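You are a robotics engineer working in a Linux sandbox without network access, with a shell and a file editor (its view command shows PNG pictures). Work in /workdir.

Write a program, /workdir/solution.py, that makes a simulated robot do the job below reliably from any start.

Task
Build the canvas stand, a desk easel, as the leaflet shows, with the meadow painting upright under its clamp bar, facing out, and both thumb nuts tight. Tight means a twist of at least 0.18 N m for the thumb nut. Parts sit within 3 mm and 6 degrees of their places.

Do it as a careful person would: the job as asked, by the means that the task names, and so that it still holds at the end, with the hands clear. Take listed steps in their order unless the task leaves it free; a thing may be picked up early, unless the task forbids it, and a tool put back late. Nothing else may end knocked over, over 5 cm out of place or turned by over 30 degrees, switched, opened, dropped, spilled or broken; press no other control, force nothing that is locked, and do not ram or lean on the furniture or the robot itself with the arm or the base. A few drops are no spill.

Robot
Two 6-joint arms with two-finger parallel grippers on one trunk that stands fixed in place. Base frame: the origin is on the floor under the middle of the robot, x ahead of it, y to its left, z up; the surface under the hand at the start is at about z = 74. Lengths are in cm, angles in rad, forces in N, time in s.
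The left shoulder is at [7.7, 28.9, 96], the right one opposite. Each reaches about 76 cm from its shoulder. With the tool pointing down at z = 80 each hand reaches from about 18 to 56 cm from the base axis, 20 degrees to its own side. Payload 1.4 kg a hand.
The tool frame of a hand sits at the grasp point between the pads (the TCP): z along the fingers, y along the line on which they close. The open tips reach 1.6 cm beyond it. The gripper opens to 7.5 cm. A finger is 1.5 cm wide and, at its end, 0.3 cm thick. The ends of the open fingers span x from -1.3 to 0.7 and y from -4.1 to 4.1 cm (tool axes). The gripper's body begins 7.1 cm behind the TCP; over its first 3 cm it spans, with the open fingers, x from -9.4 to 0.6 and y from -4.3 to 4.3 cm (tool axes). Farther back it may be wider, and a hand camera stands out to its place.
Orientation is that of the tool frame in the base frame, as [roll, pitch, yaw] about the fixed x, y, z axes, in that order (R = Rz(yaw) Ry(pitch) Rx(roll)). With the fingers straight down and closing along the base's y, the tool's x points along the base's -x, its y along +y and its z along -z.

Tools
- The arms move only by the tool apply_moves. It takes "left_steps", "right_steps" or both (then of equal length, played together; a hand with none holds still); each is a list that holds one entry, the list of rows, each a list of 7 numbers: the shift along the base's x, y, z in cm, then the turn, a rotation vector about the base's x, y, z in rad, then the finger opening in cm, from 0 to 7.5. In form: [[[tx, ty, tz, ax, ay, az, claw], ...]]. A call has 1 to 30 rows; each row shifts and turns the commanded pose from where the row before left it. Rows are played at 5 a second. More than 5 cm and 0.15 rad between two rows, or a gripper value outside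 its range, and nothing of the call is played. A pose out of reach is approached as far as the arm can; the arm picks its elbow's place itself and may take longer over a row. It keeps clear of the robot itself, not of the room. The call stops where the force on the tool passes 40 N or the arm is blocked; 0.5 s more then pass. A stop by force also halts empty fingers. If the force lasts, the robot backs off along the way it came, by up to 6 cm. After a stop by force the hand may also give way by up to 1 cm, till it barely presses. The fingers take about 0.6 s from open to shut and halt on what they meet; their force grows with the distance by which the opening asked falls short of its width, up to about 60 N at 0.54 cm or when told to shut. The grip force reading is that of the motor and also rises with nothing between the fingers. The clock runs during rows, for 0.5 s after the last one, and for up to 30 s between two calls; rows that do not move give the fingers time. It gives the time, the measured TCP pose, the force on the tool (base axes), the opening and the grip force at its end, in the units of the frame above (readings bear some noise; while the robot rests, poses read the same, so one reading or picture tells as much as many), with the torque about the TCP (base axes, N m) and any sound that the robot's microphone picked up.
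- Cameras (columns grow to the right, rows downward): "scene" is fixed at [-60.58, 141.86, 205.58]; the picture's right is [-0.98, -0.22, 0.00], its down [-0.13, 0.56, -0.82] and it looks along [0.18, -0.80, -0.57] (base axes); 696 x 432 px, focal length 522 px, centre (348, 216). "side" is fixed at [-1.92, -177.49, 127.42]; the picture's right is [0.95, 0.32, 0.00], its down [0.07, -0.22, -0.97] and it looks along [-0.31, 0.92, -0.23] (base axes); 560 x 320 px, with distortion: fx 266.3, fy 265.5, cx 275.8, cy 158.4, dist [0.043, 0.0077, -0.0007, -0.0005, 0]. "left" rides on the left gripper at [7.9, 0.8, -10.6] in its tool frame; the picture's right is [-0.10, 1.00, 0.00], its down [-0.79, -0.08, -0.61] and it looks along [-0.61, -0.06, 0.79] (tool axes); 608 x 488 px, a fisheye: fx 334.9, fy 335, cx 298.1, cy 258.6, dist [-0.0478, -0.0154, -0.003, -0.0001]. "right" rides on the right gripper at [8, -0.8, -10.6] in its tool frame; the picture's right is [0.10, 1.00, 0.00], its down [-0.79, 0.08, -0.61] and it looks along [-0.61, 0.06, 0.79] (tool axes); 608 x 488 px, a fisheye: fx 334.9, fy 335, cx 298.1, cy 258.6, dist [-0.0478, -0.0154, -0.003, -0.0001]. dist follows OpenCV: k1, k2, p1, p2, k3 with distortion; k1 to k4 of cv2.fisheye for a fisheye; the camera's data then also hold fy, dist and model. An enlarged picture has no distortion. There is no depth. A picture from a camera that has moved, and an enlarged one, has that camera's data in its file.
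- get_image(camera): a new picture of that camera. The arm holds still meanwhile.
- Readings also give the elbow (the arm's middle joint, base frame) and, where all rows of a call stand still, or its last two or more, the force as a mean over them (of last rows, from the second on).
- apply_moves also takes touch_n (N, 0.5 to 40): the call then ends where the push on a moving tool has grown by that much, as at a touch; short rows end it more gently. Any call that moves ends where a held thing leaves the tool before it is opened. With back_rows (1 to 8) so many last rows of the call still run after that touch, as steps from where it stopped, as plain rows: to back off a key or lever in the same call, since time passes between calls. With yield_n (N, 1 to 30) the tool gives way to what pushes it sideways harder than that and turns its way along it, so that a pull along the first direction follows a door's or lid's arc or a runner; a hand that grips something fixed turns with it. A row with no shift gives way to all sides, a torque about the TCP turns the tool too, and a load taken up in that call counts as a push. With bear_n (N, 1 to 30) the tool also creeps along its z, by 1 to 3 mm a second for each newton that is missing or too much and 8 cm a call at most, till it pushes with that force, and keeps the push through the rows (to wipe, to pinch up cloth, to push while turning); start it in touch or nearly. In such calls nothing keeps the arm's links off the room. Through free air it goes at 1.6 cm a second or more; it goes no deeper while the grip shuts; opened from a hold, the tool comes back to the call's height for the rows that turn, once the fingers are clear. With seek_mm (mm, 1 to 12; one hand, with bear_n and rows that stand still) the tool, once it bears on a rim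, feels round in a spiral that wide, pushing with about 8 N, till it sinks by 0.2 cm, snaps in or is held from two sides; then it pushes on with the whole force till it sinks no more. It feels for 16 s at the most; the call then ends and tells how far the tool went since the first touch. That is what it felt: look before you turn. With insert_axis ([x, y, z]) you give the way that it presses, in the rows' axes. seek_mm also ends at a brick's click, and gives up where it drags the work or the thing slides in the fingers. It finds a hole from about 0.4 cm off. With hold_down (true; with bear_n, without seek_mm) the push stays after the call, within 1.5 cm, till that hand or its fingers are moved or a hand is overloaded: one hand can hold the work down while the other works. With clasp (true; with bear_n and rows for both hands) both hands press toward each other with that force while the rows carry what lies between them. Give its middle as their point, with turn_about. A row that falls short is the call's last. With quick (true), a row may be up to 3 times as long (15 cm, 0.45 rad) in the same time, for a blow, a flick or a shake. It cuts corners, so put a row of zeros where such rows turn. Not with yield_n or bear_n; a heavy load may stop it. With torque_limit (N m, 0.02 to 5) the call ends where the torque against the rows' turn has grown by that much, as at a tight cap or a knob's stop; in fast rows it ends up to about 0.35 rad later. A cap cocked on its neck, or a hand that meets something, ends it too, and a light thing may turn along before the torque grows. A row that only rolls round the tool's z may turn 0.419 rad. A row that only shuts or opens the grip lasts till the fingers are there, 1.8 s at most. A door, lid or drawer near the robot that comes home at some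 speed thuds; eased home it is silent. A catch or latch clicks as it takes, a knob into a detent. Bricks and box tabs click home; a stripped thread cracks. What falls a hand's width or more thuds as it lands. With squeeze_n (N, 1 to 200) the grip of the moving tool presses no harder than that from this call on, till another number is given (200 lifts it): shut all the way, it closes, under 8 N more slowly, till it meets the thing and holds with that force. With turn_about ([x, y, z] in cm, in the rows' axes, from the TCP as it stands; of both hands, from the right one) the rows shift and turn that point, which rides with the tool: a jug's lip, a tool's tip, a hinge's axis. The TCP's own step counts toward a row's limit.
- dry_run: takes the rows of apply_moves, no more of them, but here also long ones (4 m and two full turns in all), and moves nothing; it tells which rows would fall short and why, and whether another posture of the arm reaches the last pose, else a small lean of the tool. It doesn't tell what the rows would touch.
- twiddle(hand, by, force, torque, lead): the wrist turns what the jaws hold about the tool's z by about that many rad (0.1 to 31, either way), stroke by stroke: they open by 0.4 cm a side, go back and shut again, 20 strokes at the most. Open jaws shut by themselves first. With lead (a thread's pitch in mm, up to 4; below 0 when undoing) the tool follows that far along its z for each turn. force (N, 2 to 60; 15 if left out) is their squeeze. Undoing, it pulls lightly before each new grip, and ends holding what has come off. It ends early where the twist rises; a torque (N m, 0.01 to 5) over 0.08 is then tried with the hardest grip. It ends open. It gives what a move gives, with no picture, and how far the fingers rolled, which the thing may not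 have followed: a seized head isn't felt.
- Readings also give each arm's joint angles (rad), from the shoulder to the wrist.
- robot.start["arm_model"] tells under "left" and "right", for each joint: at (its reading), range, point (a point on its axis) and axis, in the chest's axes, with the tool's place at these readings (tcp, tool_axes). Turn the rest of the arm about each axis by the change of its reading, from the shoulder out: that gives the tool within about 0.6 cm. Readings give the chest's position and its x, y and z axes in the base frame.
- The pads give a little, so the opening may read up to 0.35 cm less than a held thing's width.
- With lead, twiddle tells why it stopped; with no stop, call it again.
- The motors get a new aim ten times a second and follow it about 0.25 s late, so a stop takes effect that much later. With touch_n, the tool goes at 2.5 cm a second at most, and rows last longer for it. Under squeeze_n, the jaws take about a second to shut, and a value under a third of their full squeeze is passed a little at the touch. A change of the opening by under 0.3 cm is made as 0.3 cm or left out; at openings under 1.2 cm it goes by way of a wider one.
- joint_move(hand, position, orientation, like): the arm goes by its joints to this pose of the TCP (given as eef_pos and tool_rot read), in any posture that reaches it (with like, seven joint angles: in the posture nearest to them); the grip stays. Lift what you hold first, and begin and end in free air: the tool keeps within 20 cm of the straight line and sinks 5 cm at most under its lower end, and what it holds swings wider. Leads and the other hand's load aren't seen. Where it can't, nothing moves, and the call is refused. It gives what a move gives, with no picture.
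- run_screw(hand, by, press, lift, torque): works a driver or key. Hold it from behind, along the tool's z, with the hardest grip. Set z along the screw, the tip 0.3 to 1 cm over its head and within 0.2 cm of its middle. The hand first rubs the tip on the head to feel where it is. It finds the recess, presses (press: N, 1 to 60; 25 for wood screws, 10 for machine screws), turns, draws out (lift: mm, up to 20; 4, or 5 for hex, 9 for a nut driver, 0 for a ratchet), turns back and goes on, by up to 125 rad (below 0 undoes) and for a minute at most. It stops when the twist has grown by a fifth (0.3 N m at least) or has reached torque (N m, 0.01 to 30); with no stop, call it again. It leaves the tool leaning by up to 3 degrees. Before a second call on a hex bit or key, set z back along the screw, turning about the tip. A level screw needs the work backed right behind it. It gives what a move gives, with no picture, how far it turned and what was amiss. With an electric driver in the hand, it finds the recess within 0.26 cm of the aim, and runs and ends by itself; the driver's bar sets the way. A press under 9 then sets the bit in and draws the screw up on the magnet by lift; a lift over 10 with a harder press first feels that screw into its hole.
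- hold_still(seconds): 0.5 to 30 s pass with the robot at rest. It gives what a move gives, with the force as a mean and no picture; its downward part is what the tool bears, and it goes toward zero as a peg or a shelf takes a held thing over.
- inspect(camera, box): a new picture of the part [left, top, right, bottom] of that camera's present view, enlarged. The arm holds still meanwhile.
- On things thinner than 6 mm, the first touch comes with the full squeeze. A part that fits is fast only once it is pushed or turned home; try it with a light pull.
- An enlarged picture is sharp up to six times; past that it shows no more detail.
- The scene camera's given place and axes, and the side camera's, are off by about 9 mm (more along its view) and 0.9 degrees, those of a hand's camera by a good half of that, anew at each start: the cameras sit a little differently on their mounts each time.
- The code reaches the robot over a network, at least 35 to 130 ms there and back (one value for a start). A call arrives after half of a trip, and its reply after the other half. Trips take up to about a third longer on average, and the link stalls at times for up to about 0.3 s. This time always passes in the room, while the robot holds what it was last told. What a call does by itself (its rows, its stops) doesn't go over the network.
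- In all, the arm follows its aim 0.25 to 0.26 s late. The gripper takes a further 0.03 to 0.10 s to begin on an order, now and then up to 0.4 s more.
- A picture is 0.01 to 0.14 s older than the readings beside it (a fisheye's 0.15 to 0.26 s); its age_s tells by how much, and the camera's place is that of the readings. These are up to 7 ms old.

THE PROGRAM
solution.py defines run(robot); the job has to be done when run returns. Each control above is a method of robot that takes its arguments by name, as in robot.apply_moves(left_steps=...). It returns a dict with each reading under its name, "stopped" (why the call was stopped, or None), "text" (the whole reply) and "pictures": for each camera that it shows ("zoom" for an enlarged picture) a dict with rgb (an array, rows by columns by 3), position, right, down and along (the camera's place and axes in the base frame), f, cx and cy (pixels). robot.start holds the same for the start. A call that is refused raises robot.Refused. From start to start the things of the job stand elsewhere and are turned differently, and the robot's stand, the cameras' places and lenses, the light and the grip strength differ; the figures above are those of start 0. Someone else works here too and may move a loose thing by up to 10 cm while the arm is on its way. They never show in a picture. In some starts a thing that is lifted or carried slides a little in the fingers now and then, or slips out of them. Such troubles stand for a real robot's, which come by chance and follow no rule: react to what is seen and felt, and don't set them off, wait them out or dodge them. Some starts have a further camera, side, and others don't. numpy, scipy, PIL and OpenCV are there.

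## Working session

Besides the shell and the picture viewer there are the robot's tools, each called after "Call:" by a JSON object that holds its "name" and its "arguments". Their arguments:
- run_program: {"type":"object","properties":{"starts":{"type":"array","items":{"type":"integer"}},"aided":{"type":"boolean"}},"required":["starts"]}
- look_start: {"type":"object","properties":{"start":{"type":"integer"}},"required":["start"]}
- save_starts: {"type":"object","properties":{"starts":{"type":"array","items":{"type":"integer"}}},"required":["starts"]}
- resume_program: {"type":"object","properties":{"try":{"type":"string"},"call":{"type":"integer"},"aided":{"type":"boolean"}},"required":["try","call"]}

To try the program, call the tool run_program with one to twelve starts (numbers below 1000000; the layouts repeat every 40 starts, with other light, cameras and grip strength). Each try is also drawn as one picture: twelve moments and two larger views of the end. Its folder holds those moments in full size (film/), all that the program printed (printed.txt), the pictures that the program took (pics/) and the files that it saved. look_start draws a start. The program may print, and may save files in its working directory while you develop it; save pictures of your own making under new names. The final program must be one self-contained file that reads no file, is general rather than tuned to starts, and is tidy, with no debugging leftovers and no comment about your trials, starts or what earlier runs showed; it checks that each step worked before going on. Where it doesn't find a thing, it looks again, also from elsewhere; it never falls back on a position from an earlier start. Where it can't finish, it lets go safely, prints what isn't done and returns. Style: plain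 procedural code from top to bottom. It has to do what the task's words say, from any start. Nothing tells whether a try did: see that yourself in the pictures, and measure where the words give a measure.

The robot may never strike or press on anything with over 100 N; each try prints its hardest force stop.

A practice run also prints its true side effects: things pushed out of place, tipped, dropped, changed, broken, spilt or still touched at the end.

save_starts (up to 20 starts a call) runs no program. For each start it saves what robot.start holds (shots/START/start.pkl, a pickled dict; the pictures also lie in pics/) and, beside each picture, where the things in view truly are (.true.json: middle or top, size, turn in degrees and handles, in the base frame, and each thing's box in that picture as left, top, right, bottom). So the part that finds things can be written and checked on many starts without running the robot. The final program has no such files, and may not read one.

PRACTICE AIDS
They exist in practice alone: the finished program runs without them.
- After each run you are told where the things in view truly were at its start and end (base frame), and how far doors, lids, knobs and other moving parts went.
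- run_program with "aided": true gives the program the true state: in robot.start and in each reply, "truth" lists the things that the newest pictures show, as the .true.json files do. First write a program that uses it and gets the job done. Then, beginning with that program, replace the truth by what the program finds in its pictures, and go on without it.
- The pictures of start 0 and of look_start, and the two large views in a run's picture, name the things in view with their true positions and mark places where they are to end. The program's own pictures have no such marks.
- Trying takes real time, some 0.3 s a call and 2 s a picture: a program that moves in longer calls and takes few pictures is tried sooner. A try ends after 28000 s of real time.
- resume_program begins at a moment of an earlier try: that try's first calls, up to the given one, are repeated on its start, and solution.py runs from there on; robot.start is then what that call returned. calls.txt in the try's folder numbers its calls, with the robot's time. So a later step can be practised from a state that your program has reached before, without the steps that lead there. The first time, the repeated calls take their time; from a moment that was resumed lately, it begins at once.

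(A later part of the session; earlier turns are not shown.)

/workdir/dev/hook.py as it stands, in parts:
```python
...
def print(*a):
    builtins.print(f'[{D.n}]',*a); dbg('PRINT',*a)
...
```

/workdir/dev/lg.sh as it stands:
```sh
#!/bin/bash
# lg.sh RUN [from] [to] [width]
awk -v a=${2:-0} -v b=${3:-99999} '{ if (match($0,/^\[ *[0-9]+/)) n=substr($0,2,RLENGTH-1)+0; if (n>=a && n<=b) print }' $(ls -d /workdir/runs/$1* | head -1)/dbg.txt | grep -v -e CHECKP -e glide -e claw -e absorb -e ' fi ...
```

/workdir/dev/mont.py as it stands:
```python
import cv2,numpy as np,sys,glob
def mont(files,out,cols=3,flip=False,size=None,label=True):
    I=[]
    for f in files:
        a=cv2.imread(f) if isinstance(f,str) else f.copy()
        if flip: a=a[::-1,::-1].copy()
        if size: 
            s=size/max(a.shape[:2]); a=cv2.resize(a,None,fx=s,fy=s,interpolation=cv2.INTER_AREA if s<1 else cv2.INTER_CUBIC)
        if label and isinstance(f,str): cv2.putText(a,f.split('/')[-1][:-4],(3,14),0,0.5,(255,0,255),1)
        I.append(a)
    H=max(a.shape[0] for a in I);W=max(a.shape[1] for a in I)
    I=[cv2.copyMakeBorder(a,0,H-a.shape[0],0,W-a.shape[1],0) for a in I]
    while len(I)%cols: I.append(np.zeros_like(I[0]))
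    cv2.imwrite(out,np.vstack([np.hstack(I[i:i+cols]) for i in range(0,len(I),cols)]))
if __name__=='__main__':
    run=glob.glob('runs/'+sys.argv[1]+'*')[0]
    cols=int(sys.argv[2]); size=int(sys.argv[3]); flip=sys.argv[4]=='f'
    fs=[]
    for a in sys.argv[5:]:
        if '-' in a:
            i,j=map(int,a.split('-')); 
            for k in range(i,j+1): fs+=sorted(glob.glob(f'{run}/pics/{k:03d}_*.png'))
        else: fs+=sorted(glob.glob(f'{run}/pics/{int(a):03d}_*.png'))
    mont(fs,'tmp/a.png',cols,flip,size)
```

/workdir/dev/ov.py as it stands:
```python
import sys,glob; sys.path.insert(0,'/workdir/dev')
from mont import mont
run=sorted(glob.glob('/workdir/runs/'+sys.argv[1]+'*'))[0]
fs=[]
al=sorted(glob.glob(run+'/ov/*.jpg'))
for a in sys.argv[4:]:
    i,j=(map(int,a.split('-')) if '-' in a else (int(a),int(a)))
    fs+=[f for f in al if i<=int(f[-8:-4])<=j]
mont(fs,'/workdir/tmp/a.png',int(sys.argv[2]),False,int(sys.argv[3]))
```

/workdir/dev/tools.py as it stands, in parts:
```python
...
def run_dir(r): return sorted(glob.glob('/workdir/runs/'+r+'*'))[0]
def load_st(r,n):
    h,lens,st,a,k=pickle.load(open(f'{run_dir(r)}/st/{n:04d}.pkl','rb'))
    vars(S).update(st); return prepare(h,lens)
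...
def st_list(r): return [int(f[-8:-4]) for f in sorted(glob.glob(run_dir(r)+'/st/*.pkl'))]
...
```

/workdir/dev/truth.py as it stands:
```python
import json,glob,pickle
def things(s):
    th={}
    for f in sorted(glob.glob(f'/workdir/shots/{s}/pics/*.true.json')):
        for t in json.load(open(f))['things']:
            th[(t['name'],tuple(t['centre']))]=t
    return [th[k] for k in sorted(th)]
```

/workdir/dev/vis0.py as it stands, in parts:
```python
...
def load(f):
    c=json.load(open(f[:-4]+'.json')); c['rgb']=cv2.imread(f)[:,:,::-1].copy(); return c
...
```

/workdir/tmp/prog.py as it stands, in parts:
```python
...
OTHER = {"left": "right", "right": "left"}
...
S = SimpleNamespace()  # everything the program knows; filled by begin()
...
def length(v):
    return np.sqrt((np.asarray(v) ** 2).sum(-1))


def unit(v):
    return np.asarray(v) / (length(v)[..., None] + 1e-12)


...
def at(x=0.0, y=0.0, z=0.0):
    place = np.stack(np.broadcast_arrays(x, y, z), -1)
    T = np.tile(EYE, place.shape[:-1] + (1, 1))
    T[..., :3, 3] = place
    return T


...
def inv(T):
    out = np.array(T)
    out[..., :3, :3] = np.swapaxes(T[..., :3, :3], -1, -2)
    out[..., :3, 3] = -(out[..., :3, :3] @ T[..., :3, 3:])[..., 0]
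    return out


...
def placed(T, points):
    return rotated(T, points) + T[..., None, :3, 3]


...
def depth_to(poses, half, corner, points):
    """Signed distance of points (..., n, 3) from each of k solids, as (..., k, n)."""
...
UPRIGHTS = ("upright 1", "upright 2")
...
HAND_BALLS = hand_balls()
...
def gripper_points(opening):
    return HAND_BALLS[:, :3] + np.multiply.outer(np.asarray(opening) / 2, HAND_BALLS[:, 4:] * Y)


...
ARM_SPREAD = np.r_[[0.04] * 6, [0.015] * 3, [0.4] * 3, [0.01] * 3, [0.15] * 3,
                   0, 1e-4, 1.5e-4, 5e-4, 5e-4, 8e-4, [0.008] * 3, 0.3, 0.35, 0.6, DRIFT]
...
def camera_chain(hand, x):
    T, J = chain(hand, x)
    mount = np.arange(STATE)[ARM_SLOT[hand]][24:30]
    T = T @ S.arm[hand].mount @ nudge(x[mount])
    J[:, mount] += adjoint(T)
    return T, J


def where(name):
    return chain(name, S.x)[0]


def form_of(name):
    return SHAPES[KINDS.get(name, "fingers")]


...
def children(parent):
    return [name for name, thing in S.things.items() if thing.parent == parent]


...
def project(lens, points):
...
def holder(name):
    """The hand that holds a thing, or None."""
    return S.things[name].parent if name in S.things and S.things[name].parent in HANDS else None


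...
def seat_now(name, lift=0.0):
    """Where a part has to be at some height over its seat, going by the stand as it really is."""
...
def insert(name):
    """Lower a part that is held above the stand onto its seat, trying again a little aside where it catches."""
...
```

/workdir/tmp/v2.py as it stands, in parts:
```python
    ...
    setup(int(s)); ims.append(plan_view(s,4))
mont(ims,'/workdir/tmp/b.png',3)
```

```bash
cd /workdir && cat > tmp/cal.py <<'E'
import sys; sys.path.insert(0,'/workdir/dev')
from tools import *
np.set_printoptions(precision=2,suppress=True,linewidth=220)
for r in sys.argv[1:]:
    print(r)
    for n in st_list(r)[:17]+st_list(r)[40:41]:
        h,lens,st,_,_=pickle.load(open(f'{run_dir(r)}/st/{n:04d}.pkl','rb')); x=st['x']
        print(n,h[0],'L',np.degrees(x[:6]).round(1),(x[:30]/np.maximum(ARM_SPREAD[:30],1e-9))[6:].__abs__().max().round(1),'R',np.degrees(x[36:42]).round(1),(x[36:66]/np.maximum(ARM_SPREAD[:30],1e-9))[6:].__abs__().max().round(1))
E
python3 tmp/cal.py 024_start17 027_start17; grep -h "absorb" runs/024_start17/dbg.txt | head -14 | cut -c1-250; cat dev/replay.py | head -30
```

```text
024_start17
5 l L [0. 0. 0. 0. 0. 0.] 1.0 R [0. 0. 0. 0. 0. 0.] 2.0
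7 l L [-0.4  1.9  0.1 -0.1  1.4  2.3] 1.0 R [0. 0. 0. 0. 0. 0.] 2.0
9 l L [-0.2  2.6 -0.9  1.5 -0.7 -1.1] 2.6 R [0. 0. 0. 0. 0. 0.] 2.0
11 l L [ 0.4  3.1 -0.7  1.3 -0.7 -0.9] 3.0 R [0. 0. 0. 0. 0. 0.] 2.0
13 l L [ 1.   3.9 -1.8  2.2 -1.  -0.3] 3.1 R [0. 0. 0. 0. 0. 0.] 2.0
15 l L [ 1.4  3.  -0.7  1.7 -1.1  0.1] 3.1 R [0. 0. 0. 0. 0. 0.] 2.0
17 l L [ 1.2  2.6 -0.2  1.5 -1.3  0.3] 3.1 R [0. 0. 0. 0. 0. 0.] 2.0
20 r L [ 0.9  2.5 -0.6  2.1 -1.3  0.1] 2.3 R [0. 0. 0. 0. 0. 0.] 2.0
22 r L [ 0.9  2.5 -0.6  2.1 -1.4  0.2] 2.5 R [ 3.9 -1.   0.2 -2.9 -1.5  1.4] 2.0
24 r L [ 1.8  2.5 -0.7  2.2 -1.4  0.3] 2.9 R [ 1.9 -0.3 -0.2 -3.9 -0.7 -1.8] 2.8
26 r L [ 2.   2.5 -0.7  2.2 -1.5  0.3] 3.1 R [ 1.9  0.2 -0.1 -4.1 -0.8 -1.9] 3.0
28 r L [ 2.1  2.5 -0.7  2.3 -1.5  0.3] 3.0 R [ 2.   0.1  0.2 -4.4 -1.  -1.8] 2.9
30 r L [ 2.   2.5 -0.8  2.3 -1.4  0.4] 3.1 R [ 1.7 -0.6  0.7 -4.6 -0.9 -2. ] 3.1
32 r L [ 2.   2.4 -0.8  2.4 -1.5  0.4] 3.1 R [ 1.7 -0.4  0.5 -4.6 -0.8 -2. ] 3.1
35 l L [ 2.1  2.4 -0.8  2.4 -1.5  0.4] 3.2 R [ 1.8 -0.  -0.3 -4.  -0.9 -2. ] 3.0
38 l L [ 2.1  2.3 -1.4  2.8 -1.7  0.4] 2.1 R [ 1.7 -0.  -0.4 -4.  -0.9 -2. ] 3.0
42 l L [ 2.   2.3 -1.7  3.  -1.7  0.4] 2.1 R [ 1.7  0.  -0.4 -4.  -0.9 -2. ] 3.0
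127 r L [ 1.9  2.1 -1.3  3.2 -1.4  0.3] 2.1 R [ 1.7 -0.2 -0.2 -4.  -0.6 -2.1] 3.2
027_start17
5 l L [0. 0. 0. 0. 0. 0.] 1.0 R [0. 0. 0. 0. 0. 0.] 2.0
7 l L [-0.3  1.7  0.1  0.   1.4  2.2] 1.0 R [0. 0. 0. 0. 0. 0.] 2.0
9 l L [-0.8  2.6 -2.2  2.6 -1.  -0.4] 2.6 R [0. 0. 0. 0. 0. 0.] 2.0
11 l L [-1.2  3.  -2.5  3.2 -0.4 -1. ] 3.1 R [0. 0. 0. 0. 0. 0.] 2.0
13 l L [-0.9  3.6 -3.4  3.9 -1.4 -0.2] 3.4 R [0. 0. 0. 0. 0. 0.] 2.0
15 l L [-0.9  3.1 -2.5  3.  -1.7  0.1] 3.8 R [0. 0. 0. 0. 0. 0.] 2.0
17 r L [-1.9  3.4 -3.6  4.  -1.6  0.1] 3.2 R [0. 0. 0. 0. 0. 0.] 2.0
19 r L [-2.1  3.3 -3.6  4.  -1.7  0.1] 2.9 R [ 2.1 -3.   1.2 -0.8 -1.4  2.4] 2.0
21 r L [-2.5  3.3 -3.6  4.  -1.7  0.2] 3.1 R [ 2.3 -5.9  2.8 -2.   0.3  3.1] 2.6
23 r L [-2.5  3.3 -3.6  4.  -1.7  0.2] 3.2 R [ 2.1 -4.9  2.  -1.9  0.7  2.6] 3.6
25 r L [-2.6  3.3 -3.6  4.  -1.7  0.2] 3.3 R [ 2.8 -4.7  2.1 -2.6  0.8  2.7] 3.5
27 r L [-2.6  3.3 -3.6  4.  -1.7  0.2] 3.3 R [ 3.2 -4.   1.5 -2.6  0.5  3.1] 4.9
[   5    9.2] absorb left   0.0s
[   7   20.3] absorb left  leaflet=0.67/2.80 base=0.76/3.87 painting=0.86/4.61 rest=0.63/4.82 ledge=0.77/3.34 clamp bar=0.91/4.44 upright 1=0.53/3.55 upright 2=0.60/3.49 back rail=0.95/4.23 cup=0.76/2.93 nut 1=0.72/3.44 nut 2=0.70/3.73 2.1s
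[   9   25.8] absorb left  leaflet=0.67/0.78 base=0.75/1.16 painting=0.66/1.14 rest=0.34/1.14 ledge=0.98/0.82 clamp bar=0.73/1.85 upright 1=0.84/0.95 upright 2=0.86/0.97 back rail=0.80/1.60 cup=0.68/0.51 nut 1=0.49/0.64 nut 2=0.44/0.75 1.7s
[  11   32.4] absorb left  leaflet=0.84/0.51 base=0.77/0.30 painting=0.80/0.79 rest=0.25/0.80 ledge=0.87/0.35 clamp bar=0.91/1.37 upright 1=0.56/0.16 upright 2=0.61/0.21 back rail=0.96/0.92 nut 1=0.46/0.28 nut 2=0.54/0.56 0.5s
[  13   37.3] absorb left  leaflet=0.65/0.50 base=0.70/0.94 painting=0.52/0.43 rest=0.40/0.42 ledge=0.65/0.56 clamp bar=0.58/0.56 upright 1=0.74/0.51 upright 2=0.75/0.51 back rail=0.52/0.48 nut 1=0.73/0.95 nut 2=0.77/0.92 head rail=0.65/1.58 1.8s
[  15   42.2] absorb left  leaflet=0.52/0.50 base=0.65/0.72 painting=0.66/0.94 rest=0.31/0.96 ledge=0.90/0.30 upright 1=0.95/0.45 upright 2=0.91/0.41 back rail=0.18/0.81 nut 1=0.67/0.84 1.1s
[  17   47.3] absorb left  leaflet=0.30/0.59 base=0.59/0.42 painting=0.58/0.54 rest=0.55/0.58 ledge=0.92/0.44 clamp bar=0.69/0.56 upright 1=0.63/0.44 upright 2=0.61/0.44 back rail=0.73/0.54 nut 1=0.62/0.41 nut 2=0.73/0.36 head rail=0.44/0.58 1.3s
[  20   55.8] absorb right  leaflet=0.66/8.68 base=0.77/6.28 painting=0.73/6.74 rest=0.32/7.17 ledge=0.62/6.36 clamp bar=0.94/5.99 upright 1=0.87/6.27 upright 2=0.88/6.48 back rail=0.68/5.51 cup=0.42/6.52 nut 1=0.82/4.98 nut 2=0.87/4.95 3.8s
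[  22   60.8] absorb right  leaflet=0.78/2.04 base=0.78/1.42 painting=0.53/1.58 rest=0.40/1.62 ledge=0.65/1.39 clamp bar=0.97/1.29 upright 1=0.92/1.40 upright 2=0.88/1.40 back rail=0.67/1.29 cup=0.29/1.43 nut 1=0.83/1.35 nut 2=0.69/1.34 head rail=0.9
[  24   65.7] absorb right  leaflet=0.72/0.45 base=0.78/0.38 painting=0.83/0.56 rest=0.50/0.44 ledge=0.63/0.43 clamp bar=0.92/0.45 upright 1=0.83/0.39 upright 2=0.75/0.40 back rail=0.58/0.37 cup=0.36/0.45 nut 1=0.83/0.38 nut 2=0.80/0.39 head rail=0.8
[  26   71.0] absorb right  leaflet=0.69/0.26 base=0.77/0.23 painting=0.56/0.35 rest=0.00/0.29 ledge=0.71/0.26 upright 1=0.90/0.26 upright 2=0.92/0.26 back rail=0.52/0.22 cup=0.31/0.29 nut 1=0.59/0.21 nut 2=0.26/0.20 2.6s
[  28   75.7] absorb right  leaflet=0.67/0.37 base=0.78/0.36 painting=0.79/0.66 rest=0.39/0.49 ledge=0.75/0.28 upright 1=0.60/0.32 upright 2=0.55/0.31 back rail=0.83/0.43 cup=0.45/0.32 nut 1=0.75/0.32 nut 2=0.78/0.34 0.9s
[  30   79.8] absorb right  leaflet=0.71/0.74 base=0.74/0.45 painting=0.75/0.49 rest=0.37/0.52 ledge=0.30/0.52 clamp bar=0.91/0.33 upright 1=0.55/0.47 upright 2=0.69/0.50 back rail=0.69/0.35 nut 1=0.71/0.37 nut 2=0.65/0.32 head rail=0.82/0.38 0.6s
[  32   84.9] absorb right  leaflet=0.78/0.36 base=0.68/0.18 painting=0.77/0.24 rest=0.17/0.22 ledge=0.71/0.25 upright 1=0.93/0.21 upright 2=0.66/0.23 back rail=0.90/0.10 cup=0.34/0.31 nut 1=0.79/0.14 nut 2=0.85/0.10 0.7s
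import sys; sys.path.insert(0,'/workdir/dev')
from tools import *
def replay(r,upto=10**9,verbose=True,keep=None):
    rob=SimpleNamespace(start=pickle.load(open(f'{run_dir(r)}/start.pkl','rb'))); begin(rob)
    for h in HANDS:
        pic=prepare(h,rob.start['pictures'][h]); commit(*fit(pic,[h],S.x,(28,20,14,9,6,4,3,2))[:2])
    out=[]
    for n in st_list(r):
        if n>upto: break
        h,lens,st,a,k=pickle.load(open(f'{run_dir(r)}/st/{n:04d}.pkl','rb'))
        for g in HANDS: note_joints(g,st['arm'][g].joints); S.arm[g].opening=st['arm'][g].opening
        G.snap=lambda *a: prepare(h,lens)
        t=time.time(); pic=G.look(h); t=time.time()-t
        miss=[m for m in KINDS if m not in S.things]
        search_picture(pic,miss); chart_table(pic)
        if verbose: print(n,h,fmt(pic.shares),f'{t:.1f}s',[m+('+' if m in S.things else '-') for m in miss])
        out.append(pic.shares)
        if keep is not None: keep[n]=overlay(pic,scale=1.5)
    return out
if __name__=='__main__': replay(sys.argv[1])
```

```bash
cd /workdir && bash dev/lg.sh 027_start2 395 545 170 | grep -v "> view\|< view" | head -70
```

```text
[ 404  720.2] < post_watcher painting True 8.0s
[ 408  724.1]    line_up [-0.08  0.04  1.91 -0.08  0.2   1.91]
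[ 409  726.2]    line_up [ 0.2  -0.04  1.55  0.2  -0.03  1.62]
[ 410  727.3]    line_up [0.09 0.08 1.26 0.09 0.07 1.32]
[ 411  728.5]    sink 0.89 lag 0.14 push -0.0 [-0.05  0.02  1.04 -0.05 -0.02  1.02] [-0.6, 0.0, 0.1]
[ 412  729.7]    sink 0.49 lag 0.05 push 0.3 [-0.    0.02  0.57 -0.    0.01  0.52] [1.2, -0.2, 0.7]
[ 413  730.9]    sink 0.09 lag 0.24 push 7.2 [0.33 0.02 0.28 0.33 0.   0.39] [0.2, -1.1, 7.6]
[ 414  732.0]    sink -0.05 lag 0.34 push 8.2 [ 0.49 -0.04  0.17  0.49 -0.1   0.4 ] [0.9, -1.0, 8.7]
[ 417  733.0]    after sink [ 0.62 -0.14  0.23  0.62 -0.19  0.51]
[ 422  735.7]    line_up [-0.22  0.07  1.33 -0.22  0.03  1.36]
[ 423  738.7]    line_up [-0.16  0.12  1.35 -0.16  0.16  1.33]
[ 424  739.7]    line_up [0.01 0.09 1.41 0.01 0.18 1.4 ]
[ 425  740.7]    line_up [ 0.02 -0.02  1.34  0.02  0.05  1.3 ]
[ 426  741.9]    sink 0.92 lag -0.04 push -0.6 [-0.17 -0.21  0.9  -0.17 -0.28  0.86] [-0.4, -0.2, -1.0]
[ 427  743.1]    sink 0.52 lag -0.02 push 2.9 [-0.14 -0.21  0.51 -0.14 -0.28  0.49] [1.6, 1.4, 2.9]
[ 428  744.4]    sink 0.12 lag 0.2 push 5.7 [ 0.07 -0.23  0.31  0.07 -0.28  0.33] [-2.8, -1.9, 5.0]
[ 429  745.4]    sink -0.05 lag 0.18 push 6.6 [0.32 0.13 0.06 0.32 0.11 0.19] [-1.4, -1.1, 6.2]
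[ 432  746.4]    after sink [0.47 0.17 0.21 0.46 0.19 0.41]
[ 437  748.8]    line_up [-0.15 -0.    1.37 -0.15  0.02  1.27]
[ 438  751.7]    line_up [-0.12  0.13  1.45 -0.12  0.08  1.38]
[ 439  752.7]    line_up [-0.03  0.15  1.28 -0.03  0.11  1.27]
[ 440  753.8]    line_up [-0.12  0.03  1.24 -0.12 -0.05  1.23]
[ 441  755.0]    sink 0.84 lag 0.09 push 1.8 [ 0.01  0.02  0.91  0.01 -0.02  0.93] [0.0, -0.2, 0.5]
[ 442  756.2]    sink 0.44 lag 0.17 push 2.2 [0.14 0.05 0.58 0.14 0.04 0.64] [-3.2, -1.0, 0.4]
[ 443  757.4]    sink 0.04 lag 0.4 push 10.5 [0.58 0.1  0.33 0.58 0.17 0.55] [-0.9, -2.1, 9.3]
[ 446  758.4]    after sink [ 0.55 -0.    0.46  0.55  0.07  0.65]
[ 451  760.7]    line_up [0.14 0.21 1.36 0.14 0.32 1.46]
[ 452  764.0]    line_up [-0.11  0.02  1.38 -0.11  0.11  1.33]
[ 453  765.0]    line_up [-0.07 -0.02  1.3  -0.07  0.01  1.28]
[ 454  766.2]    sink 0.89 lag -0.0 push 2.5 [-0.03 -0.25  0.88 -0.03 -0.28  0.89] [0.5, 0.1, 1.1]
[ 455  767.5]    sink 0.49 lag 0.06 push 1.9 [ 0.08 -0.2   0.54  0.08 -0.25  0.56] [-0.1, -0.7, 0.4]
[ 456  768.7]    sink 0.09 lag 0.37 push 8.6 [ 0.35 -0.17  0.39  0.35 -0.19  0.52] [1.6, -1.3, 7.6]
[ 459  769.7]    after sink [ 0.37 -0.3   0.51  0.37 -0.34  0.63]
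[ 464  771.9]    line_up [-0.09 -0.1   1.56 -0.09 -0.1   1.52]
[ 465  775.1]    line_up [-0.13 -0.02  1.52 -0.13 -0.02  1.46]
[ 466  776.1]    line_up [-0.22  0.13  1.4  -0.22  0.15  1.32]
[ 467  777.1]    line_up [-0.15  0.07  1.22 -0.15  0.08  1.15]
[ 468  778.1]    line_up [0.03 0.08 0.87 0.03 0.07 0.91]
[ 469  779.3]    sink 0.49 lag 0.1 push 0.2 [ 0.24 -0.    0.57  0.24 -0.01  0.6 ] [-0.7, 0.8, -0.6]
[ 470  780.5]    sink 0.09 lag 0.35 push 8.6 [0.5  0.08 0.36 0.5  0.06 0.52] [-0.9, -1.8, 8.0]
[ 473  781.6]    after sink [0.72 0.05 0.56 0.71 0.04 0.78]
[ 478  783.9]    line_up [0.19 0.01 1.68 0.19 0.01 1.71]
[ 479  786.7]    line_up [-0.1  -0.02  1.58 -0.1  -0.06  1.55]
[ 480  787.7]    line_up [-0.17  0.14  1.35 -0.17  0.1   1.3 ]
[ 481  788.7]    line_up [-0.05  0.02  1.16 -0.05  0.06  1.16]
[ 482  789.9]    sink 0.76 lag 0.05 push 0.5 [-0.11 -0.15  0.81 -0.11 -0.12  0.81] [0.0, 0.7, -0.2]
[ 483  791.1]    sink 0.36 lag 0.08 push 1.3 [-0.01 -0.09  0.43 -0.01 -0.05  0.44] [0.0, 0.2, 0.7]
[ 484  792.4]    sink -0.04 lag 0.37 push 6.0 [ 0.2  -0.03  0.24  0.2  -0.04  0.42] [-3.1, -2.6, 4.9]
[ 485  793.4]    sink -0.05 lag 0.39 push 7.0 [ 0.25 -0.02  0.25  0.24 -0.    0.42] [-2.7, -2.2, 6.0]
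[ 488  794.4]    after sink [ 0.22 -0.03  0.33  0.22 -0.02  0.46]
[ 493  796.9]    line_up [-0.13 -0.04  1.28 -0.13 -0.08  1.33]
[ 494  800.1]    line_up [ 0.04 -0.15  1.49  0.04 -0.14  1.53]
[ 495  801.1]    line_up [-0.03  0.27  1.23 -0.03  0.32  1.2 ]
[ 496  802.1]    line_up [-0.1   0.17  1.17 -0.1   0.18  1.09]
[ 497  803.1]    line_up [-0.06 -0.11  1.08 -0.06 -0.19  1.07]
[ 498  804.2]    line_up [ 0.02 -0.03  1.04  0.02 -0.07  1.04]
[ 499  805.4]    sink 0.64 lag 0.03 push 1.8 [ 0.1  -0.11  0.65  0.1  -0.11  0.68] [-0.7, 0.7, 1.0]
[ 500  806.6]    sink 0.24 lag 0.22 push 6.5 [0.19 0.03 0.4  0.19 0.   0.51] [1.9, -0.4, 6.3]
[ 501  807.7]    sink -0.05 lag 0.47 push 10.6 [0.44 0.08 0.33 0.43 0.1  0.51] [-0.6, -1.2, 10.1]
[ 504  808.7]    after sink [0.38 0.05 0.52 0.38 0.06 0.63]
[ 509  811.0]    line_up [-0.08 -0.04  1.42 -0.08  0.02  1.41]
[ 510  814.1]    line_up [-0.16  0.09  1.52 -0.16  0.13  1.45]
[ 511  815.1]    line_up [-0.02  0.1   1.41 -0.02  0.15  1.36]
[ 512  816.1]    line_up [-0.05 -0.03  1.23 -0.05 -0.04  1.22]
[ 513  817.3]    sink 0.83 lag 0.04 push 2.0 [0.12 0.11 0.87 0.12 0.1  0.86] [-0.1, 0.8, 0.8]
[ 514  818.5]    sink 0.43 lag 0.05 push 5.4 [0.37 0.11 0.41 0.37 0.07 0.55] [1.5, 0.3, 4.6]
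[ 515  819.8]    sink 0.03 lag 0.32 push 8.8 [0.61 0.19 0.21 0.61 0.15 0.47] [-0.7, -0.4, 7.7]
[ 518  820.8]    after sink [0.73 0.19 0.29 0.73 0.17 0.58]
[ 523  823.3]    line_up [-0.07 -0.09  1.75 -0.07 -0.1   1.7 ]
[ 524  826.2]    line_up [-0.13  0.14  1.56 -0.13  0.15  1.48]
```

View /workdir/runs/027_start2/film.png

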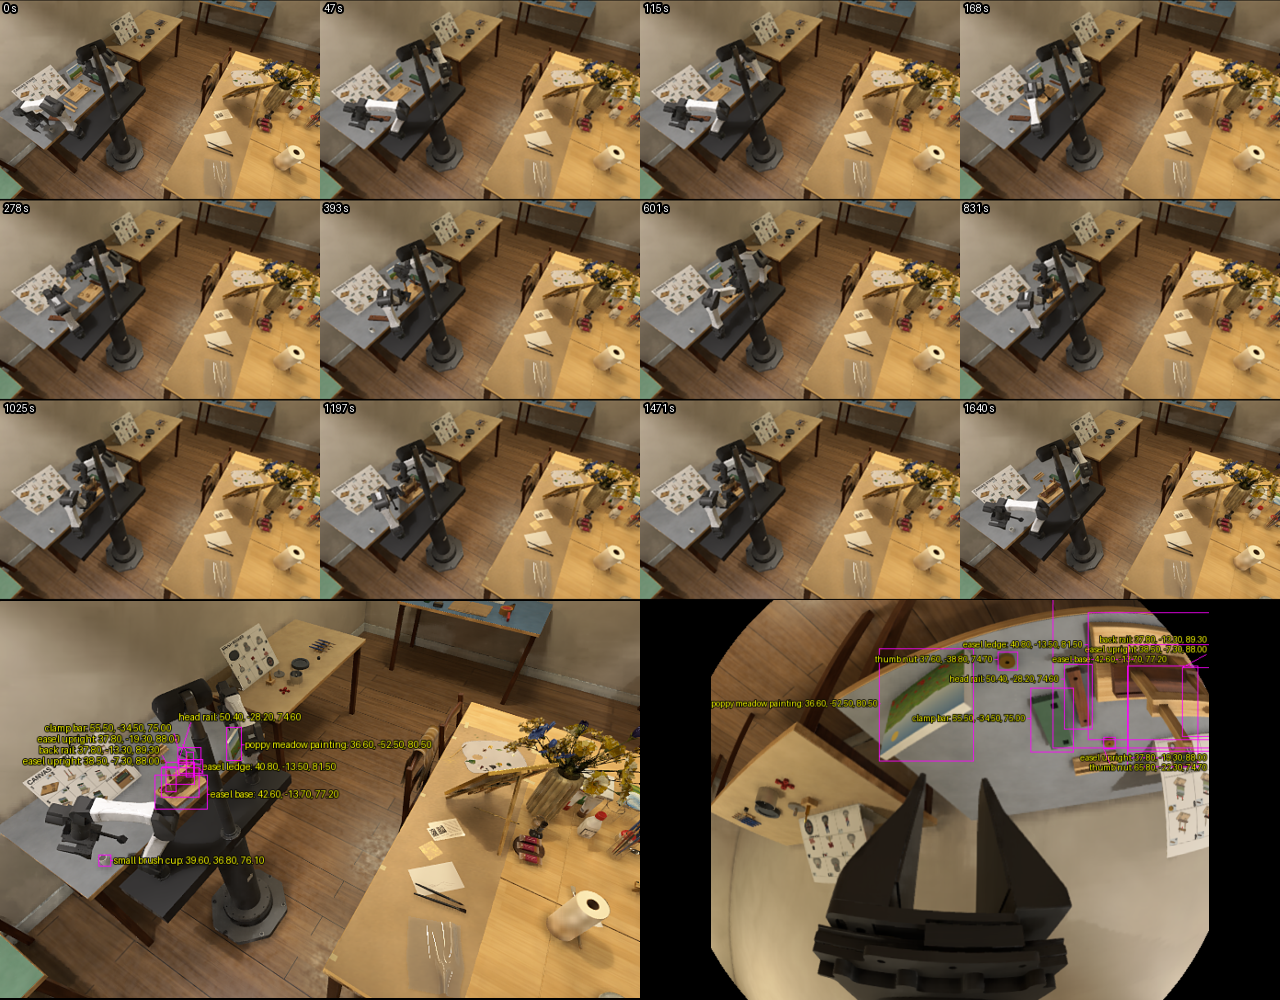

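```bash
cd /workdir && python3 dev/ov.py 027_start2 3 520 406 407 416 417 431 432; grep -h "absorb" runs/027_start2/dbg.txt | awk '{ if (match($0,/^\[ *[0-9]+/)) n=substr($0,2,RLENGTH-1)+0; if (n>=400 && n<=436) print }' | cut -c1-260; for r in 14 16 21 3 4 5 7 1; do echo $r; bash dev/lg.sh 027_start$r | awk '/> mount painting/{p=1} /< mount painting/{p=0} p' | grep "after sink" | cut -c1-90 | head -12; done
```

```text
[ 402  713.3] absorb right  leaflet=0.93/0.18 base=0.74/0.09 ledge=0.59/0.10 upright 1=0.63/0.06 upright 2=0.62/0.08 back rail=0.77/0.14 rest=0.21/0.19 nut 2=0.74/0.17 painting=0.92/0.14 0.5s
[ 405  720.2] absorb left  leaflet=0.89/0.03 base=0.66/0.07 ledge=0.84/0.17 upright 1=0.72/0.08 upright 2=0.72/0.13 back rail=0.78/0.06 painting=0.91/0.03 rest=0.45/0.07 nut 1=0.75/0.10 0.6s
[ 407  724.1] absorb left  leaflet=0.90/0.02 base=0.64/0.02 ledge=0.83/0.01 upright 1=0.62/0.01 upright 2=0.73/0.03 back rail=0.82/0.02 rest=0.46/0.02 nut 1=0.72/0.02 painting=0.89/0.14 0.5s
[ 408  724.1] absorb right  leaflet=0.96/0.12 base=0.67/0.09 ledge=0.80/0.08 upright 1=0.65/0.07 back rail=0.83/0.06 painting=0.92/0.03 nut 2=0.81/0.13 0.2s
[ 416  733.0] absorb left  leaflet=0.94/0.14 base=0.67/0.15 ledge=0.88/0.14 upright 1=0.68/0.18 upright 2=0.76/0.24 back rail=0.85/0.24 rest=0.75/1.76 nut 1=0.81/0.22 painting=0.93/0.26 0.6s
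[ 417  733.0] absorb right  leaflet=0.96/0.14 base=0.69/0.24 ledge=0.85/0.24 upright 1=0.58/0.21 back rail=0.79/0.23 painting=0.91/0.07 nut 2=0.71/0.19 0.2s
[ 419  735.7] absorb left  leaflet=0.91/0.02 base=0.69/0.04 ledge=0.88/0.12 upright 1=0.65/0.09 upright 2=0.78/0.18 back rail=0.85/0.18 rest=0.81/0.12 nut 1=0.82/0.01 painting=0.88/0.16 0.3s
[ 420  735.7] absorb right  leaflet=0.92/0.23 base=0.71/0.15 ledge=0.82/0.13 upright 1=0.59/0.15 back rail=0.75/0.18 painting=0.91/0.06 rest=0.75/0.30 nut 2=0.74/0.23 cup=0.50/0.10 0.3s
[ 421  735.7] absorb left zoom base=0.86/0.00 ledge=0.90/0.01 upright 1=0.86/0.00 painting=0.78/0.02 0.3s
[ 422  735.7] absorb left zoom base=0.73/0.00 ledge=0.90/0.01 upright 2=0.79/0.01 painting=0.76/0.01 rest=0.39/0.00 0.2s
[ 431  746.4] absorb left  leaflet=0.91/0.08 base=0.62/0.06 ledge=0.84/0.20 upright 1=0.63/0.17 upright 2=0.27/0.07 back rail=0.91/0.25 rest=0.74/0.12 nut 1=0.79/0.09 painting=0.86/0.17 0.4s
[ 432  746.4] absorb right  leaflet=0.94/0.10 base=0.66/0.12 ledge=0.87/0.18 upright 1=0.57/0.17 back rail=0.71/0.23 painting=0.92/0.07 nut 2=0.69/0.11 0.2s
[ 434  748.8] absorb left  leaflet=0.91/0.01 base=0.70/0.05 ledge=0.85/0.18 upright 1=0.64/0.06 upright 2=0.78/0.18 back rail=0.90/0.14 rest=0.74/0.00 nut 1=0.81/0.00 painting=0.87/0.13 0.3s
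[ 435  748.8] absorb right  leaflet=0.94/0.16 base=0.68/0.11 ledge=0.84/0.13 upright 1=0.51/0.17 back rail=0.77/0.18 painting=0.91/0.10 rest=0.78/0.14 nut 2=0.76/0.12 cup=0.50/0.13 0.2s
[ 436  748.8] absorb left zoom base=0.87/0.01 ledge=0.91/0.00 upright 1=0.87/0.01 painting=0.33/0.00 0.3s
14
[ 478  776.2]    after sink [ 0.33 -0.07  0.1   0.33 -0.12  0.22]
[ 492  787.6]    after sink [0.05 0.06 0.08 0.05 0.03 0.11]
16
[ 449  843.4]    after sink [ 0.2   0.03 -0.05  0.2   0.    0.04]
[ 464  856.4]    after sink [ 0.06  0.3  -0.06  0.06  0.27  0.08]
21
[ 436  802.2]    after sink [-0.03  0.02  1.09 -0.03 -0.03  0.85]
[ 449  814.3]    after sink [ 0.53 -0.1   0.32  0.53  0.01  0.6 ]
[ 464  828.3]    after sink [-0.09  0.04  0.14 -0.09  0.01  0.07]
3
[ 417  713.8]    after sink [ 0.18 -0.09  0.02  0.18 -0.01  0.15]
[ 432  729.5]    after sink [ 0.13  0.   -0.04  0.13  0.02  0.04]
4
[ 296  515.0]    after sink [ 0.11 -0.09  0.16  0.11 -0.08  0.15]
5
[ 693  993.2]    after sink [-0.03  0.    0.16 -0.03  0.06  0.11]
7
[ 357  628.3]    after sink [0.23 0.09 0.41 0.22 0.03 0.13]
[ 372  641.5]    after sink [ 0.05 -0.03 -0.11  0.05 -0.   -0.03]
1
[ 497  903.4]    after sink [-0.29 -0.48  0.43 -0.29 -0.09  0.7 ]
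[ 513  918.6]    after sink [-0.25 -0.22  0.75 -0.25 -0.32  0.77]
[ 525  930.0]    after sink [ 0.05 -0.05  0.84  0.05 -0.04  0.87]
[ 542  945.6]    after sink [ 0.21 -0.06  0.69  0.21 -0.1   0.83]
[ 556  958.7]    after sink [ 0.27 -0.07  0.77  0.27 -0.09  0.85]
[ 570  971.5]    after sink [-0.06 -0.06  0.79 -0.06 -0.1   0.85]
[ 581  981.5]    after sink [ 0.04 -0.1   0.91  0.04 -0.08  0.92]
[ 595  994.2]    after sink [ 0.2  -0.05  0.78  0.2  -0.08  0.9 ]
[ 612 1010.6]    after sink [ 0.07 -0.06  0.76  0.07 -0.1   0.85]
[ 631 1037.6]    after sink [ 0.45  0.04  0.37  0.45 -0.07  0.75]
[ 645 1050.6]    after sink [0.44 0.04 0.17 0.44 0.02 0.28]
[ 659 1063.4]    after sink [-0.13  0.15  0.25 -0.13  0.1   0.19]
```

View /workdir/tmp/a.png

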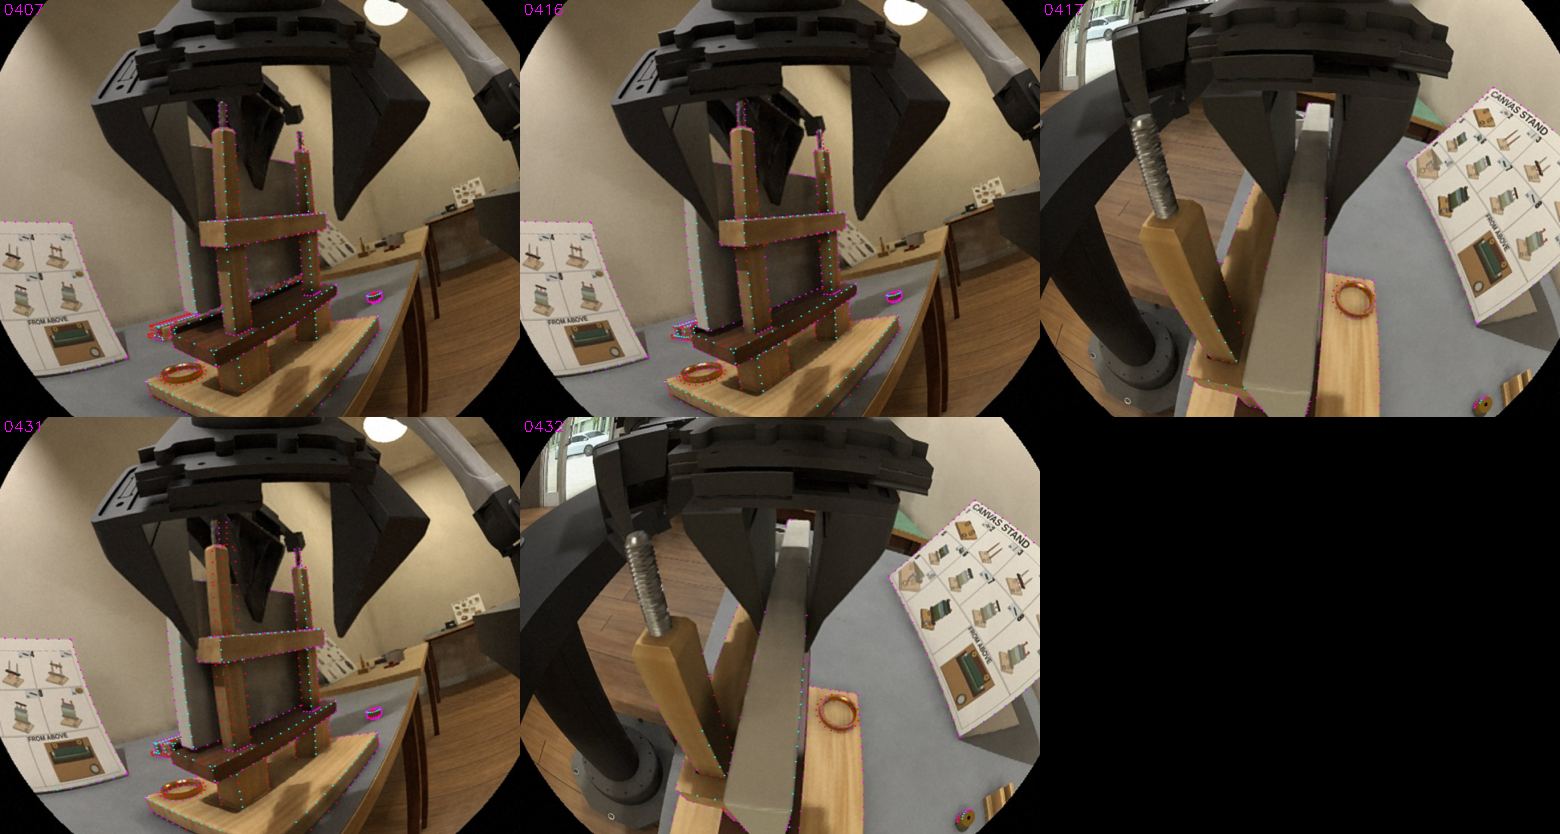

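```bash
cd /workdir && cat > tmp/g1.py <<'E'
import sys; sys.path.insert(0,'/workdir/dev')
from tools import *
for a in sys.argv[1:]:
    r,n=a.split(':'); load_st(r,int(n)); name='painting'; h=holder(name)
    g=inv(S.things[name].pose); print(a,'grip pos',g[:3,3],'z',g[:3,2],'x',g[:3,0],'open',S.arm[h].opening)
    T=seat_now(name)@g; pts=placed(T,gripper_points(S.arm[h].opening))
    for p in children('base'):
        f=form_of(p); d=depth_to(where(p)@f.poses,f.half,f.corner,pts).min(0)-HAND_BALLS[:,3]; k=d.argmin()
        if d[k]<2.5: print('  ',p,round(d[k],2),'ball',HAND_BALLS[k])
    for u in UPRIGHTS: print('   stud top in tool',placed(inv(T)@where(u),np.array([[0,0,23.1]]))[0])
E
for r in 2 14 16 21 3 4 5 7 1; do n=$(bash dev/lg.sh 027_start$r | awk '/> mount painting/{p=1} p' | grep -m1 "after sink" | sed 's/^\[ *\([0-9]*\).*/\1/'); echo -n "027_start$r/:$n "; done > tmp/args.txt; sed -i 's/\/:/:/g' tmp/args.txt; sed -i "s/def run_dir(r): .*/def run_dir(r): return '\/workdir\/runs\/'+r if os.path.isdir('\/workdir\/runs\/'+r) else sorted(glob.glob('\/workdir\/runs\/'+r+'*'))[0]/" dev/tools.py; python3 tmp/g1.py $(cat tmp/args.txt)
```

```text
027_start2:417 grip pos [-0.155  0.021 11.19 ] z [ 0.255 -0.006 -0.967] x [-0.967  0.003 -0.255] open 1.56
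   upright 2 0.53 ball [-8.65  1.25 -6.6   1.25  1.  ]
   back rail 0.74 ball [0.43 0.17 1.42 0.17 1.  ]
   stud top in tool [ 3.84   2.76  -8.166]
   stud top in tool [-7.959  2.898 -5.049]
027_start14:478 grip pos [-0.428 -0.015 11.351] z [ 0.254 -0.01  -0.967] x [-0.967 -0.003 -0.254] open 1.56
   upright 2 0.66 ball [-8.65  1.25 -6.6   1.25  1.  ]
   back rail 0.91 ball [0.43 0.17 1.42 0.17 1.  ]
   stud top in tool [ 3.669  2.855 -7.96 ]
   stud top in tool [-7.945  2.891 -4.906]
027_start16:449 grip pos [ 2.478  0.001 12.493] z [ 0.49  -0.002 -0.872] x [-0.872 -0.004 -0.49 ] open 1.56
   upright 2 0.81 ball [-4.55  0.85 -3.7   0.85  1.  ]
   back rail 2.02 ball [0.43 0.17 1.42 0.17 1.  ]
   stud top in tool [ 4.602  2.834 -9.019]
   stud top in tool [-5.998  2.805 -3.065]
027_start21:436 grip pos [-0.605 -0.019 11.336] z [ 0.315 -0.007 -0.949] x [-0.949 -0.018 -0.315] open 1.56
   upright 1 2.3 ball [-0.6  4.  -8.2  1.3  0. ]
   upright 2 1.02 ball [-8.65  1.25 -6.6   1.25  1.  ]
   back rail 0.91 ball [0.43 0.17 1.42 0.17 1.  ]
   stud top in tool [ 3.118  2.889 -8.189]
   stud top in tool [-8.445  2.741 -4.35 ]
027_start3:417 grip pos [ 0.641 -0.036 11.509] z [-0.335  0.002 -0.942] x [ 0.942  0.004 -0.335] open 1.56
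   upright 1 1.43 ball [-8.65 -1.25 -6.6   1.25 -1.  ]
   upright 2 2.02 ball [-0.6 -4.  -8.2  1.3  0. ]
   back rail 1.09 ball [ 0.43 -0.17  1.42  0.17 -1.  ]
   stud top in tool [-8.451 -2.978 -3.968]
   stud top in tool [ 2.826 -2.933 -7.978]
027_start4:296 grip pos [ 2.045 -0.004 11.349] z [ 0.715  0.006 -0.699] x [-0.699 -0.005 -0.715] open 1.57
   upright 1 1.18 ball [-0.6  4.  -8.2  1.3  0. ]
   upright 2 1.89 ball [-0.93  0.17  1.42  0.17  1.  ]
   back rail 1.14 ball [0.43 0.17 1.42 0.17 1.  ]
   stud top in tool [  0.787   2.975 -10.446]
   stud top in tool [-7.709  2.958 -1.76 ]
027_start5:693 grip pos [-0.63   0.001 11.517] z [ 0.256  0.    -0.967] x [-0.967 -0.    -0.256] open 1.56
   upright 2 0.85 ball [-8.65  1.25 -6.6   1.25  1.  ]
   back rail 1.05 ball [0.43 0.17 1.42 0.17 1.  ]
   stud top in tool [ 3.513  2.827 -7.73 ]
   stud top in tool [-8.269  2.944 -4.616]
027_start7:357 grip pos [ 2.084  0.078 10.754] z [ 0.693  0.032 -0.72 ] x [-0.72   0.012 -0.693] open 1.55
   upright 1 1.31 ball [-0.6  4.  -8.2  1.3  0. ]
   upright 2 1.81 ball [-0.93  0.17  1.42  0.17  1.  ]
   back rail 0.48 ball [0.43 0.17 1.42 0.17 1.  ]
   stud top in tool [  0.772   3.167 -10.793]
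   stud top in tool [-7.968  3.11  -2.365]
027_start1:497 grip pos [ 3.006  0.01  11.382] z [ 0.707 -0.012 -0.707] x [-0.706  0.043 -0.707] open 1.58
   upright 1 1.52 ball [  1.5   0.  -12.    0.7   0. ]
   upright 2 1.12 ball [-3.57  0.63 -2.5   0.63  1.  ]
   back rail 1.12 ball [0.43 0.17 1.42 0.17 1.  ]
   stud top in tool [  1.539   2.289 -10.969]
   stud top in tool [-6.732  3.151 -2.658]
```

```bash
cd /workdir && cat > tmp/g2.py <<'E'
import sys; sys.path.insert(0,'/workdir/dev')
from tools import *
# find pictures in which the other hand is seen from its side, close
c=[]
for r in ['027_start%d'%k for k in (2,14,16,21,3,4,5,7)]:
    for n in st_list(r)[::2]:
        h,lens,st,_,_=pickle.load(open(f'{run_dir(r)}/st/{n:04d}.pkl','rb'))
        if lens.get('model')!='fisheye': continue
        vars(S).update(st); cam=camera_chain(h,S.x)[0]; o=OTHER[h]; T=where(o)@at(-4,0,-4)
        p=placed(inv(cam),T[None,:3,3])[0]; u=project(lens,p)
        side=abs(unit(cam[:3,3]-T[:3,3])@T[:3,1])
        if p[2]>0 and length(p)<30 and 150<u[0]<460 and 80<u[1]<260: c.append((side,r,n))
c.sort(reverse=True); ims=[]; seen=set()
for side,r,n in c:
    if (r,n//40) in seen: continue
    seen.add((r,n//40))
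    h,lens,st,_,_=pickle.load(open(f'{run_dir(r)}/st/{n:04d}.pkl','rb')); vars(S).update(st); cam=camera_chain(h,S.x)[0]; o=OTHER[h]
    T=inv(cam)@where(o); s=np.sign(inv(T)[1,3]); y=s*S.arm[o].opening/2
    u=project(lens,placed(T,np.array([[-4.,y,-4]])))[0]; w=lens['f']*10/length(T[:3,3]); k=250/w
    im=cv2.warpAffine(lens['rgb'][:,:,::-1],np.array([[k,0,250-u[0]*k],[0,k,250-u[1]*k]]),(500,500),flags=cv2.INTER_CUBIC); im=(255*(im/255)**0.5).astype(np.uint8)
    for pts,col in (([(0.55,y,1.6),(-1.2,y,1.6),(-9.6,y,-6),(0.6,y,-6)],(0,0,255)),([(b,y,z) for z,b in ((1.42,-1.1),(0.6,-1.6),(-0.3,-2.2),(-1.3,-3.1),(-2.5,-4.2),(-3.7,-5.4),(-5,-6.9),(-6.6,-9.9))],(0,255,0))):
        q=(project(lens,placed(T,np.array(pts,float)))-u)*k+250; cv2.polylines(im,[q.astype(np.int32)],False,col,1)
    cv2.putText(im,f'{r} {n} {side:.2f}',(3,15),0,0.5,(255,0,255),1); ims.append(im)
    if len(ims)==6: break
mont(ims,'/workdir/tmp/b.png',3)
E
python3 tmp/g2.py
```

```text
(no output)
```

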